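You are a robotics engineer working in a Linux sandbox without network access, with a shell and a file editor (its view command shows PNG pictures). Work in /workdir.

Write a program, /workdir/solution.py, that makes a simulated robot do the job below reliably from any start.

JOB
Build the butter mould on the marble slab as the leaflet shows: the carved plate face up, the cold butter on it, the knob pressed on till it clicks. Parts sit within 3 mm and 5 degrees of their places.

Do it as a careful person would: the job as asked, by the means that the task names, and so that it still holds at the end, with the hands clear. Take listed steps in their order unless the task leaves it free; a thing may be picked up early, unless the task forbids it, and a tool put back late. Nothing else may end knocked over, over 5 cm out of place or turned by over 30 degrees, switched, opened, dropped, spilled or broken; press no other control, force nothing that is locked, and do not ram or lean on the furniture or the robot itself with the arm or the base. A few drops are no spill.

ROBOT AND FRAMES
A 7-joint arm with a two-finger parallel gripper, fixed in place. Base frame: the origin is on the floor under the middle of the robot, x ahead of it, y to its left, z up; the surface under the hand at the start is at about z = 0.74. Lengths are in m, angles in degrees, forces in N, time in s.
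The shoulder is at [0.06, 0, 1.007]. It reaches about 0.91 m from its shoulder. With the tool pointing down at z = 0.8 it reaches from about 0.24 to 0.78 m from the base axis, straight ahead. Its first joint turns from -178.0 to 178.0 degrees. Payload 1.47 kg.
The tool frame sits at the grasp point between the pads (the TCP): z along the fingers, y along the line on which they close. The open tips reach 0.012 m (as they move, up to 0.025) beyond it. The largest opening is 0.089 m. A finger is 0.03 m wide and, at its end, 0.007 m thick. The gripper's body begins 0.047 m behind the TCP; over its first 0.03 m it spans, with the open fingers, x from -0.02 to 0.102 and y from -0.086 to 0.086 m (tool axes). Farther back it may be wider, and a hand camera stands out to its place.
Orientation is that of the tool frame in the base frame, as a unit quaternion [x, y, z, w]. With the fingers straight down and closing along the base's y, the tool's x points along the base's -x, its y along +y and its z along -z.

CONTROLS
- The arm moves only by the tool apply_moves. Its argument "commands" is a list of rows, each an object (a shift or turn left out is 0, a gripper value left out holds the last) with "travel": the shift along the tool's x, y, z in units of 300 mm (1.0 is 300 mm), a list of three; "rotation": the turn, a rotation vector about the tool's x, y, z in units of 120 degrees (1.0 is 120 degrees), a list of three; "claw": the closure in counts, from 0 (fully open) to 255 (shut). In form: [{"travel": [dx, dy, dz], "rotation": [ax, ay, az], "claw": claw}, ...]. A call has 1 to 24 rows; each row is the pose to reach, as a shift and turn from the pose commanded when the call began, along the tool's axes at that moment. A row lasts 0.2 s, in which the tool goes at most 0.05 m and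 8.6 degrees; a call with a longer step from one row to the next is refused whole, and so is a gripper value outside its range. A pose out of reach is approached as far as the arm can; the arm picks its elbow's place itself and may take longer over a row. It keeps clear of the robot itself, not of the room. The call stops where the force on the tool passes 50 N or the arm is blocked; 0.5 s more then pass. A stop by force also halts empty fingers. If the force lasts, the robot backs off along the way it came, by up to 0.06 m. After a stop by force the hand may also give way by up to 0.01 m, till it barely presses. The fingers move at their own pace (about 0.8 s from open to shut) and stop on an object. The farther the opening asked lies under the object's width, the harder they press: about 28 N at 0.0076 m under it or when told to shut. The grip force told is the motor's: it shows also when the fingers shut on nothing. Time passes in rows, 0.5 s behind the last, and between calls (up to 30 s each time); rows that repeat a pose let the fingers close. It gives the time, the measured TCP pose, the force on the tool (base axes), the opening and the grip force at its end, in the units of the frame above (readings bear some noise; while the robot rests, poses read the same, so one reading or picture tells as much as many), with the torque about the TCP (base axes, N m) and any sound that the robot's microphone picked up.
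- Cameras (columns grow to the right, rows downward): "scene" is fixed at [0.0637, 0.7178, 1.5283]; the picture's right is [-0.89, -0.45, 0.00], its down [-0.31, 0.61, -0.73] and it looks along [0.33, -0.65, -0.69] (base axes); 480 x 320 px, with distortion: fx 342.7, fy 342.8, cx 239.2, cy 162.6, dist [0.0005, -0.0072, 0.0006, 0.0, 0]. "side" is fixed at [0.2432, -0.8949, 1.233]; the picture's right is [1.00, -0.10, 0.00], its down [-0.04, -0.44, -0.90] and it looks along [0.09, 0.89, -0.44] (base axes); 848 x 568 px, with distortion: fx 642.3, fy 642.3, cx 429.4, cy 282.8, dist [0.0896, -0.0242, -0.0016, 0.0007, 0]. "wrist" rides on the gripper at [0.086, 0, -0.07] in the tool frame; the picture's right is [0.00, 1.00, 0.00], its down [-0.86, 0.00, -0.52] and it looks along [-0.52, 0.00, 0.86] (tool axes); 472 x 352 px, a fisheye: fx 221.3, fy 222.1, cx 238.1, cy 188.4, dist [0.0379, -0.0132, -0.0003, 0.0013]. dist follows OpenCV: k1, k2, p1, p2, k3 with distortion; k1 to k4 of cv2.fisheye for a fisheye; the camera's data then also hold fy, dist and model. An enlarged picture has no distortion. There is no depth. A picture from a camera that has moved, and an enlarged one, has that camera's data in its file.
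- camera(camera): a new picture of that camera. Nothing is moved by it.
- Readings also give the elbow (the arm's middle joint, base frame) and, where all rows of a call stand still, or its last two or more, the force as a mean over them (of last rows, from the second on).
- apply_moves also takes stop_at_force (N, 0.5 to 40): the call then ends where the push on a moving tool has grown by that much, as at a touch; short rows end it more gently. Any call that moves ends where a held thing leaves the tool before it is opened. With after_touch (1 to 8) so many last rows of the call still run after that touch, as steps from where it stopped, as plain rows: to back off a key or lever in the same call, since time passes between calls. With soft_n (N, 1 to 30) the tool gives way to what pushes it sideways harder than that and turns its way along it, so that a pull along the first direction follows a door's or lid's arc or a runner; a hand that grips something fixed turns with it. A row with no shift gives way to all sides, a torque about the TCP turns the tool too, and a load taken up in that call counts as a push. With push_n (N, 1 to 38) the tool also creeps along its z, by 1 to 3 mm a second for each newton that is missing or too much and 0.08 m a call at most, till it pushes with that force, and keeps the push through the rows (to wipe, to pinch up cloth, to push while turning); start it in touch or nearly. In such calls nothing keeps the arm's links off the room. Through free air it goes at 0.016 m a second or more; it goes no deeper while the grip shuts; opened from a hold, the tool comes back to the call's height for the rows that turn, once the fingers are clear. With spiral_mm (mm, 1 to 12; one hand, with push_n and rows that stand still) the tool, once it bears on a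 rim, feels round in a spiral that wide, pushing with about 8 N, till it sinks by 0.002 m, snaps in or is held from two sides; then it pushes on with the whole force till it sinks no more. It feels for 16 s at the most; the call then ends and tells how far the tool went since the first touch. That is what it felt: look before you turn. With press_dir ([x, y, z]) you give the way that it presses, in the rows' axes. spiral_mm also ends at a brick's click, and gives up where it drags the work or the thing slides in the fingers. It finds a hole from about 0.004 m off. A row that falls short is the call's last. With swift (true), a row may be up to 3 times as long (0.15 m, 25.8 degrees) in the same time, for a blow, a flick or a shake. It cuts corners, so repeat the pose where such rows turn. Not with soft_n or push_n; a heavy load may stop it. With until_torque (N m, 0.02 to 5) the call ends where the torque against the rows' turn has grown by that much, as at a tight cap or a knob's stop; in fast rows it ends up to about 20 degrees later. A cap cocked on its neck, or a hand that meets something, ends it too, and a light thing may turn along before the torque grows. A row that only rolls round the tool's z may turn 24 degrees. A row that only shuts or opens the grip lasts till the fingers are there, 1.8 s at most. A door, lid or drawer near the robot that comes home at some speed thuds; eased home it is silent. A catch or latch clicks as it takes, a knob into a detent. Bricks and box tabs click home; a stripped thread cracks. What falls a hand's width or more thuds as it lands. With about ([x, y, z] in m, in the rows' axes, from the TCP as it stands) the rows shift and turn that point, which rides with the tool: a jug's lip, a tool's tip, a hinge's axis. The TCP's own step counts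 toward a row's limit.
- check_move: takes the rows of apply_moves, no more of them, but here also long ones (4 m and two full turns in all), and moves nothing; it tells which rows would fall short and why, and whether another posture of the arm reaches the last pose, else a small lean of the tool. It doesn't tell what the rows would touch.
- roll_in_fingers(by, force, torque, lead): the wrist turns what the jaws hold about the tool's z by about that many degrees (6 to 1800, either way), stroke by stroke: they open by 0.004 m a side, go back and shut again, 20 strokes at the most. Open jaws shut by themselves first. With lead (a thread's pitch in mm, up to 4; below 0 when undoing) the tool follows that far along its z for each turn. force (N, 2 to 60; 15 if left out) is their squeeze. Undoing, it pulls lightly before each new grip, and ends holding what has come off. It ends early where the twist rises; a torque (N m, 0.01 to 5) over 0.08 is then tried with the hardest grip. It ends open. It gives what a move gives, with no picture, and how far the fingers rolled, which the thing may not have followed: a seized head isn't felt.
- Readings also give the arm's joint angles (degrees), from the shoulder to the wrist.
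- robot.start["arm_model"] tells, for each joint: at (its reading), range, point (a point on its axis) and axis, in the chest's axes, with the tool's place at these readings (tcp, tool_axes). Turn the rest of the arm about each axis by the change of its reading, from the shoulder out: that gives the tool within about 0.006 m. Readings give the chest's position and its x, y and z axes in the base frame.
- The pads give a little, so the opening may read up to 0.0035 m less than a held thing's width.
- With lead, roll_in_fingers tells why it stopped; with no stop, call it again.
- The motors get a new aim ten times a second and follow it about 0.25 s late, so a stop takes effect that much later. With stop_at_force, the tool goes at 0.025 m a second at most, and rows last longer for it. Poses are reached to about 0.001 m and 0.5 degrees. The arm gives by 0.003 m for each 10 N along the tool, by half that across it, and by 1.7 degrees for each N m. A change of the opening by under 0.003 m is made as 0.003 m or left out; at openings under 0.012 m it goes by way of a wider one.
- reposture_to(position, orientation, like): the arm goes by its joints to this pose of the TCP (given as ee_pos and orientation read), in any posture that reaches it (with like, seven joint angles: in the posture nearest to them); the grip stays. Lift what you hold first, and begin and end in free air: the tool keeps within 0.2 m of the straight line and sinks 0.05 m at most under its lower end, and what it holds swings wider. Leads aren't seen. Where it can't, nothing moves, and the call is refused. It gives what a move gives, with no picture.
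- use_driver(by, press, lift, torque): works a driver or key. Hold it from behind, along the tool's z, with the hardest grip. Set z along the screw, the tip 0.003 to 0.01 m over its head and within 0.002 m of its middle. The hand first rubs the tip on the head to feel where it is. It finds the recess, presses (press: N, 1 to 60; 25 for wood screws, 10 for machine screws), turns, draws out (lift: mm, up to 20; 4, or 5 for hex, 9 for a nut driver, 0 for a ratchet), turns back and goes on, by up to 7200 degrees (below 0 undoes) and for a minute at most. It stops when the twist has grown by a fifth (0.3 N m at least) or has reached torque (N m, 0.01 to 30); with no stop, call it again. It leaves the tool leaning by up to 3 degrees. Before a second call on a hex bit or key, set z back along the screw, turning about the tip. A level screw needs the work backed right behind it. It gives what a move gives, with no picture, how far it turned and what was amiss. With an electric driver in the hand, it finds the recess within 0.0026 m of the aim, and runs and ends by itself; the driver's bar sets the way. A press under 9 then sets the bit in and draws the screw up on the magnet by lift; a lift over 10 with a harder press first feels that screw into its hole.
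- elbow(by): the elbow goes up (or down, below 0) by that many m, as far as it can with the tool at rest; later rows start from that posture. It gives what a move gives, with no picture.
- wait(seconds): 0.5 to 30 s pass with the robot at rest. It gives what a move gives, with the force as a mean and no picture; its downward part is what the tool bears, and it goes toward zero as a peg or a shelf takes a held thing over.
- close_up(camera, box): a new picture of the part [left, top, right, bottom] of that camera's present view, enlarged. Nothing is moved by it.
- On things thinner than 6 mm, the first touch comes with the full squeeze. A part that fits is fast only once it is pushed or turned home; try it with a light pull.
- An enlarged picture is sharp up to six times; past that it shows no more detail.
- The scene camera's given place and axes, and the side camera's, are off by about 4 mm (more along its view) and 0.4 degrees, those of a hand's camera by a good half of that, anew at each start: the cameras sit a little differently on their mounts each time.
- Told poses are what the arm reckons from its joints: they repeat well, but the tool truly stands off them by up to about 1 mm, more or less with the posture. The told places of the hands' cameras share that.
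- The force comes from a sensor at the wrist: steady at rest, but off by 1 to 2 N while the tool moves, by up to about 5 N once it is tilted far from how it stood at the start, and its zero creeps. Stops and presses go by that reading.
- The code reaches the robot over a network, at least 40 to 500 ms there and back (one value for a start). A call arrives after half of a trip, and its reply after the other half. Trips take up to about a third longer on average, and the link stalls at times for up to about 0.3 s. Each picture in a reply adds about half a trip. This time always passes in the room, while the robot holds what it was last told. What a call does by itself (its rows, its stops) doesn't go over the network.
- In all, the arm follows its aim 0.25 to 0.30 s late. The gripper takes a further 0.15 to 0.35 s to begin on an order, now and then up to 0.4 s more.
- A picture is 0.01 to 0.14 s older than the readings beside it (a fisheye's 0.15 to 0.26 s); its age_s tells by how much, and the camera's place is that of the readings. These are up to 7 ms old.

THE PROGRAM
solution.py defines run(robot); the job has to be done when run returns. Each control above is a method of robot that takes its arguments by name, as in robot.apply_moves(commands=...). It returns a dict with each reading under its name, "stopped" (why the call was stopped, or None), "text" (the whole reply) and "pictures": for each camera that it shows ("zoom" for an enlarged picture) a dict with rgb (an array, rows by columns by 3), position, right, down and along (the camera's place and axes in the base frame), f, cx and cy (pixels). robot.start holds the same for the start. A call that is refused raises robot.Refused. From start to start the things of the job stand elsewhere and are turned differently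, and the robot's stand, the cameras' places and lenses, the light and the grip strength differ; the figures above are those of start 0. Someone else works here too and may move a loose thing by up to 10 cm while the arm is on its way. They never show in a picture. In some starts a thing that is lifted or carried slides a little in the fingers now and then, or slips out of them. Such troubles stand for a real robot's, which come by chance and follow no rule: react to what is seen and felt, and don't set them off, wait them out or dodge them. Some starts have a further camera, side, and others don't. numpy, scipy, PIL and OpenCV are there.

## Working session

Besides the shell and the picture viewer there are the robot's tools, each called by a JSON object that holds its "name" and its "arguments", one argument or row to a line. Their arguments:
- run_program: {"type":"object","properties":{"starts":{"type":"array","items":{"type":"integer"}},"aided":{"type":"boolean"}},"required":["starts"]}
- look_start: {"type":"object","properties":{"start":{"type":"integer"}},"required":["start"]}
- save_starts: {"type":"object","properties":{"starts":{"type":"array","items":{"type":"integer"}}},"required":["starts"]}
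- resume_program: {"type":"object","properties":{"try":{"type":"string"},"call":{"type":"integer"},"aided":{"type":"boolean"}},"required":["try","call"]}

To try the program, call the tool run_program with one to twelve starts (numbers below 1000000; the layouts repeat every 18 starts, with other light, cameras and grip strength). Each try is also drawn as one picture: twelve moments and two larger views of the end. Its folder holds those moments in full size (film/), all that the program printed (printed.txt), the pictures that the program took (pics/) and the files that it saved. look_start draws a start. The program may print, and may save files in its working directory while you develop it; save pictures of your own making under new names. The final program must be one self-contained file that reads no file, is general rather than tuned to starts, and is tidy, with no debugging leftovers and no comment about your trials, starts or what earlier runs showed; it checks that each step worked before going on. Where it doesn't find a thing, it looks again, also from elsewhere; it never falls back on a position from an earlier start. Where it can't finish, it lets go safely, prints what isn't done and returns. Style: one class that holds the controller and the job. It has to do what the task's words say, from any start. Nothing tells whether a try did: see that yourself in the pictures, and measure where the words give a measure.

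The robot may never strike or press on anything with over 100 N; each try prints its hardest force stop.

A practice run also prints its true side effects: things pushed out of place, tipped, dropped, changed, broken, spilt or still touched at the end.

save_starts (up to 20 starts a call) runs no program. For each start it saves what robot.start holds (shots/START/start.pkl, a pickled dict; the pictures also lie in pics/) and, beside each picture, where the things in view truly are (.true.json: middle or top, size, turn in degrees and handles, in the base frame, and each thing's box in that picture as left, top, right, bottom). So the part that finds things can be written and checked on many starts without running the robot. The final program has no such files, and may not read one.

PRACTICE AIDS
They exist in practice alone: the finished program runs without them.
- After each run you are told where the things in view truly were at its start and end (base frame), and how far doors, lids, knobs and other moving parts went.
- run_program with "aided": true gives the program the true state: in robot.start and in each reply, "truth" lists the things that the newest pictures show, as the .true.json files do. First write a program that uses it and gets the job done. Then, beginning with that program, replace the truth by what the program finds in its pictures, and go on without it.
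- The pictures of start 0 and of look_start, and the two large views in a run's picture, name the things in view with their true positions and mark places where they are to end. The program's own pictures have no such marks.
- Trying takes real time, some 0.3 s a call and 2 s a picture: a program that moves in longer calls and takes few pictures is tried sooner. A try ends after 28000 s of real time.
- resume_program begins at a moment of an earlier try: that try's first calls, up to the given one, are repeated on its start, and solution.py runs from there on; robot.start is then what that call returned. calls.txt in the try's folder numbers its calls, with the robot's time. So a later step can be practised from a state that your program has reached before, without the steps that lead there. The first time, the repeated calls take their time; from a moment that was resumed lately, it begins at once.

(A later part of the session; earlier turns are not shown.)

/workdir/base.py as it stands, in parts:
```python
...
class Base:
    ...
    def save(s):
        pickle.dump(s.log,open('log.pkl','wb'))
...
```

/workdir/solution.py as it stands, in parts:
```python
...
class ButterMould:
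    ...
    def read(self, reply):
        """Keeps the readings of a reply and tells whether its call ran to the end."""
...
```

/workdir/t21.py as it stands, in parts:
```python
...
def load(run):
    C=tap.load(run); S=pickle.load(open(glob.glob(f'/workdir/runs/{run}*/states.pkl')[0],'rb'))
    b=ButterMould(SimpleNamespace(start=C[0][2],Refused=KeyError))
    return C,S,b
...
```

```bash
cd /workdir && python3 - <<'E'
import numpy as np,glob,json
from PIL import Image, ImageDraw
D={224:[(472,66,-169),(479,32),(466,101),(415,56),(531,79),(396,52),(549,82),(472,66),(471,66),(472,66)],
225:[(381,91,-84),(415,95),(346,88),(374,150),(386,32),(388,14),(373,169),(381,91),(382,91),(381,92)],
226:[(591,-147,-84),(556,-152),(626,-144),(597,-206),(583,-89),(599,-225),(582,-71),(591,-147),(591,-147),(591,-148)],
227:[(535,-33,85),(569,-36),(500,-30),(529,-91),(540,26),(527,-110),(541,45),(534,-33),(536,-34),(535,-32)],
228:[(409,113,-120),(379,131),(440,96),(380,62),(439,165),(370,46),(449,182),(409,114),(408,112),(410,114)],
229:[(544,106,-166),(536,140),(553,72),(488,91),(602,120),(620,125),(468,86),(545,106),(544,106),(545,106)]}
N=[(0,35)]*2+[(59.2,0)]*2+[(78,0)]*2+[(0,0)]*3
W,H=250,220; im=Image.new('RGB',(W*6,H*2))
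for c,(k,(s,*P)) in enumerate(D.items()):
    y=np.radians(s[2]); R=np.array([[np.cos(y),np.sin(y)],[-np.sin(y),np.cos(y)]])
    print(k,[round(float(np.hypot(*(np.abs(R@(np.array(p)-s[:2]))-n))),1) for p,n in zip(P,N)])
    fs=sorted(glob.glob(f'runs/049_start{k}/pics/*_zoom.json'))
    near=[f for f in fs if (p:=json.load(open(f))['position'])[2]<.92 and np.hypot(p[0]*1000-s[0],p[1]*1000-s[1])<110]
    for r,f in enumerate((near[1],fs[-1])):
        p=Image.open(f[:-4]+'png').convert('RGB'); p.thumbnail((W,H)); ImageDraw.Draw(p).text((3,3),str(k),fill='red'); im.paste(p,(W*c,H*r))
im.save('v/a.png')
E
cmp solution.py final_v2.py && cmp solution.py runs/049_start229/solution.py && echo same; cat runs/048_*/printed.txt runs/049_*/printed.txt | sort | uniq -c
```

```text
224 [0.5, 0.9, 1.7, 1.9, 1.0, 1.2, 0.0, 1.0, 0.0]
225 [0.9, 0.7, 0.8, 1.2, 1.3, 0.5, 0.0, 1.0, 1.0]
226 [1.4, 0.7, 0.2, 2.0, 0.5, 1.8, 0.0, 0.0, 1.0]
227 [0.9, 0.1, 1.3, 0.2, 1.4, 0.9, 1.0, 1.4, 1.0]
228 [0.6, 0.9, 0.7, 0.8, 0.5, 1.8, 1.0, 1.4, 1.4]
229 [0.5, 0.5, 1.6, 0.6, 0.3, 1.2, 1.0, 0.0, 1.0]
same
      1 Looking again: the butter slipped out of the fingers.
      1 Looking again: the plate slipped out of the fingers.
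      3 Looking again: the side slipped out of the fingers.
      1 Looking again: the staple does not go in.
     18 The butter mould is built.
```

View /workdir/v/a.png

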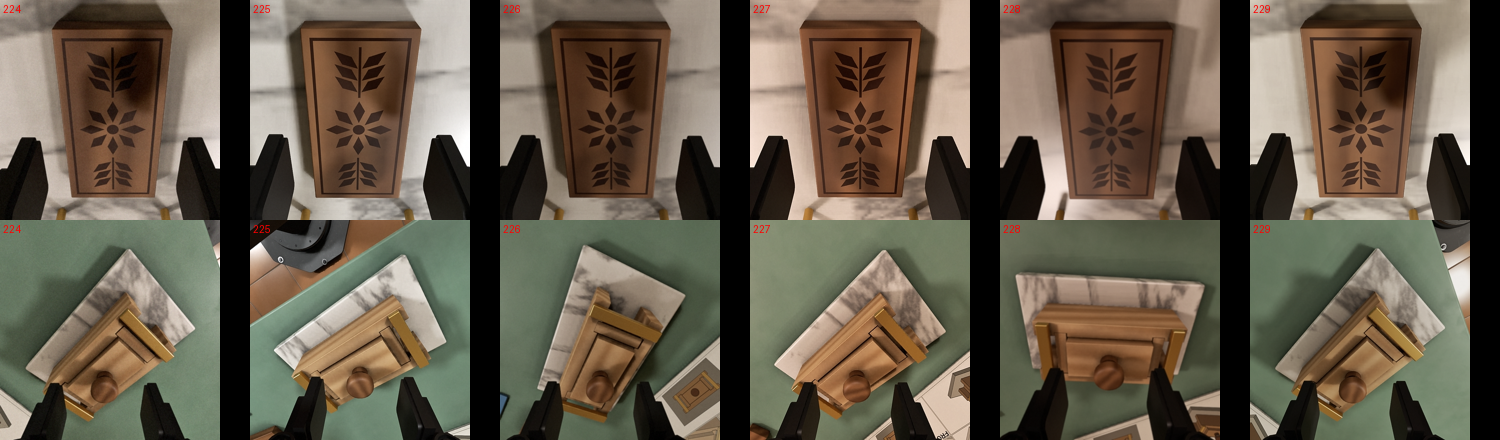

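```bash
cd /workdir && cmp solution.py final_v2.py && echo identical && wc -l solution.py && python3 -c "import ast;t=ast.parse(open('solution.py').read());print([ (type(n).__name__,n.name) for n in t.body if isinstance(n,(ast.ClassDef,ast.FunctionDef))])"
```

```text
identical
1938 solution.py
[('ClassDef', 'ButterMould'), ('FunctionDef', 'run')]
```

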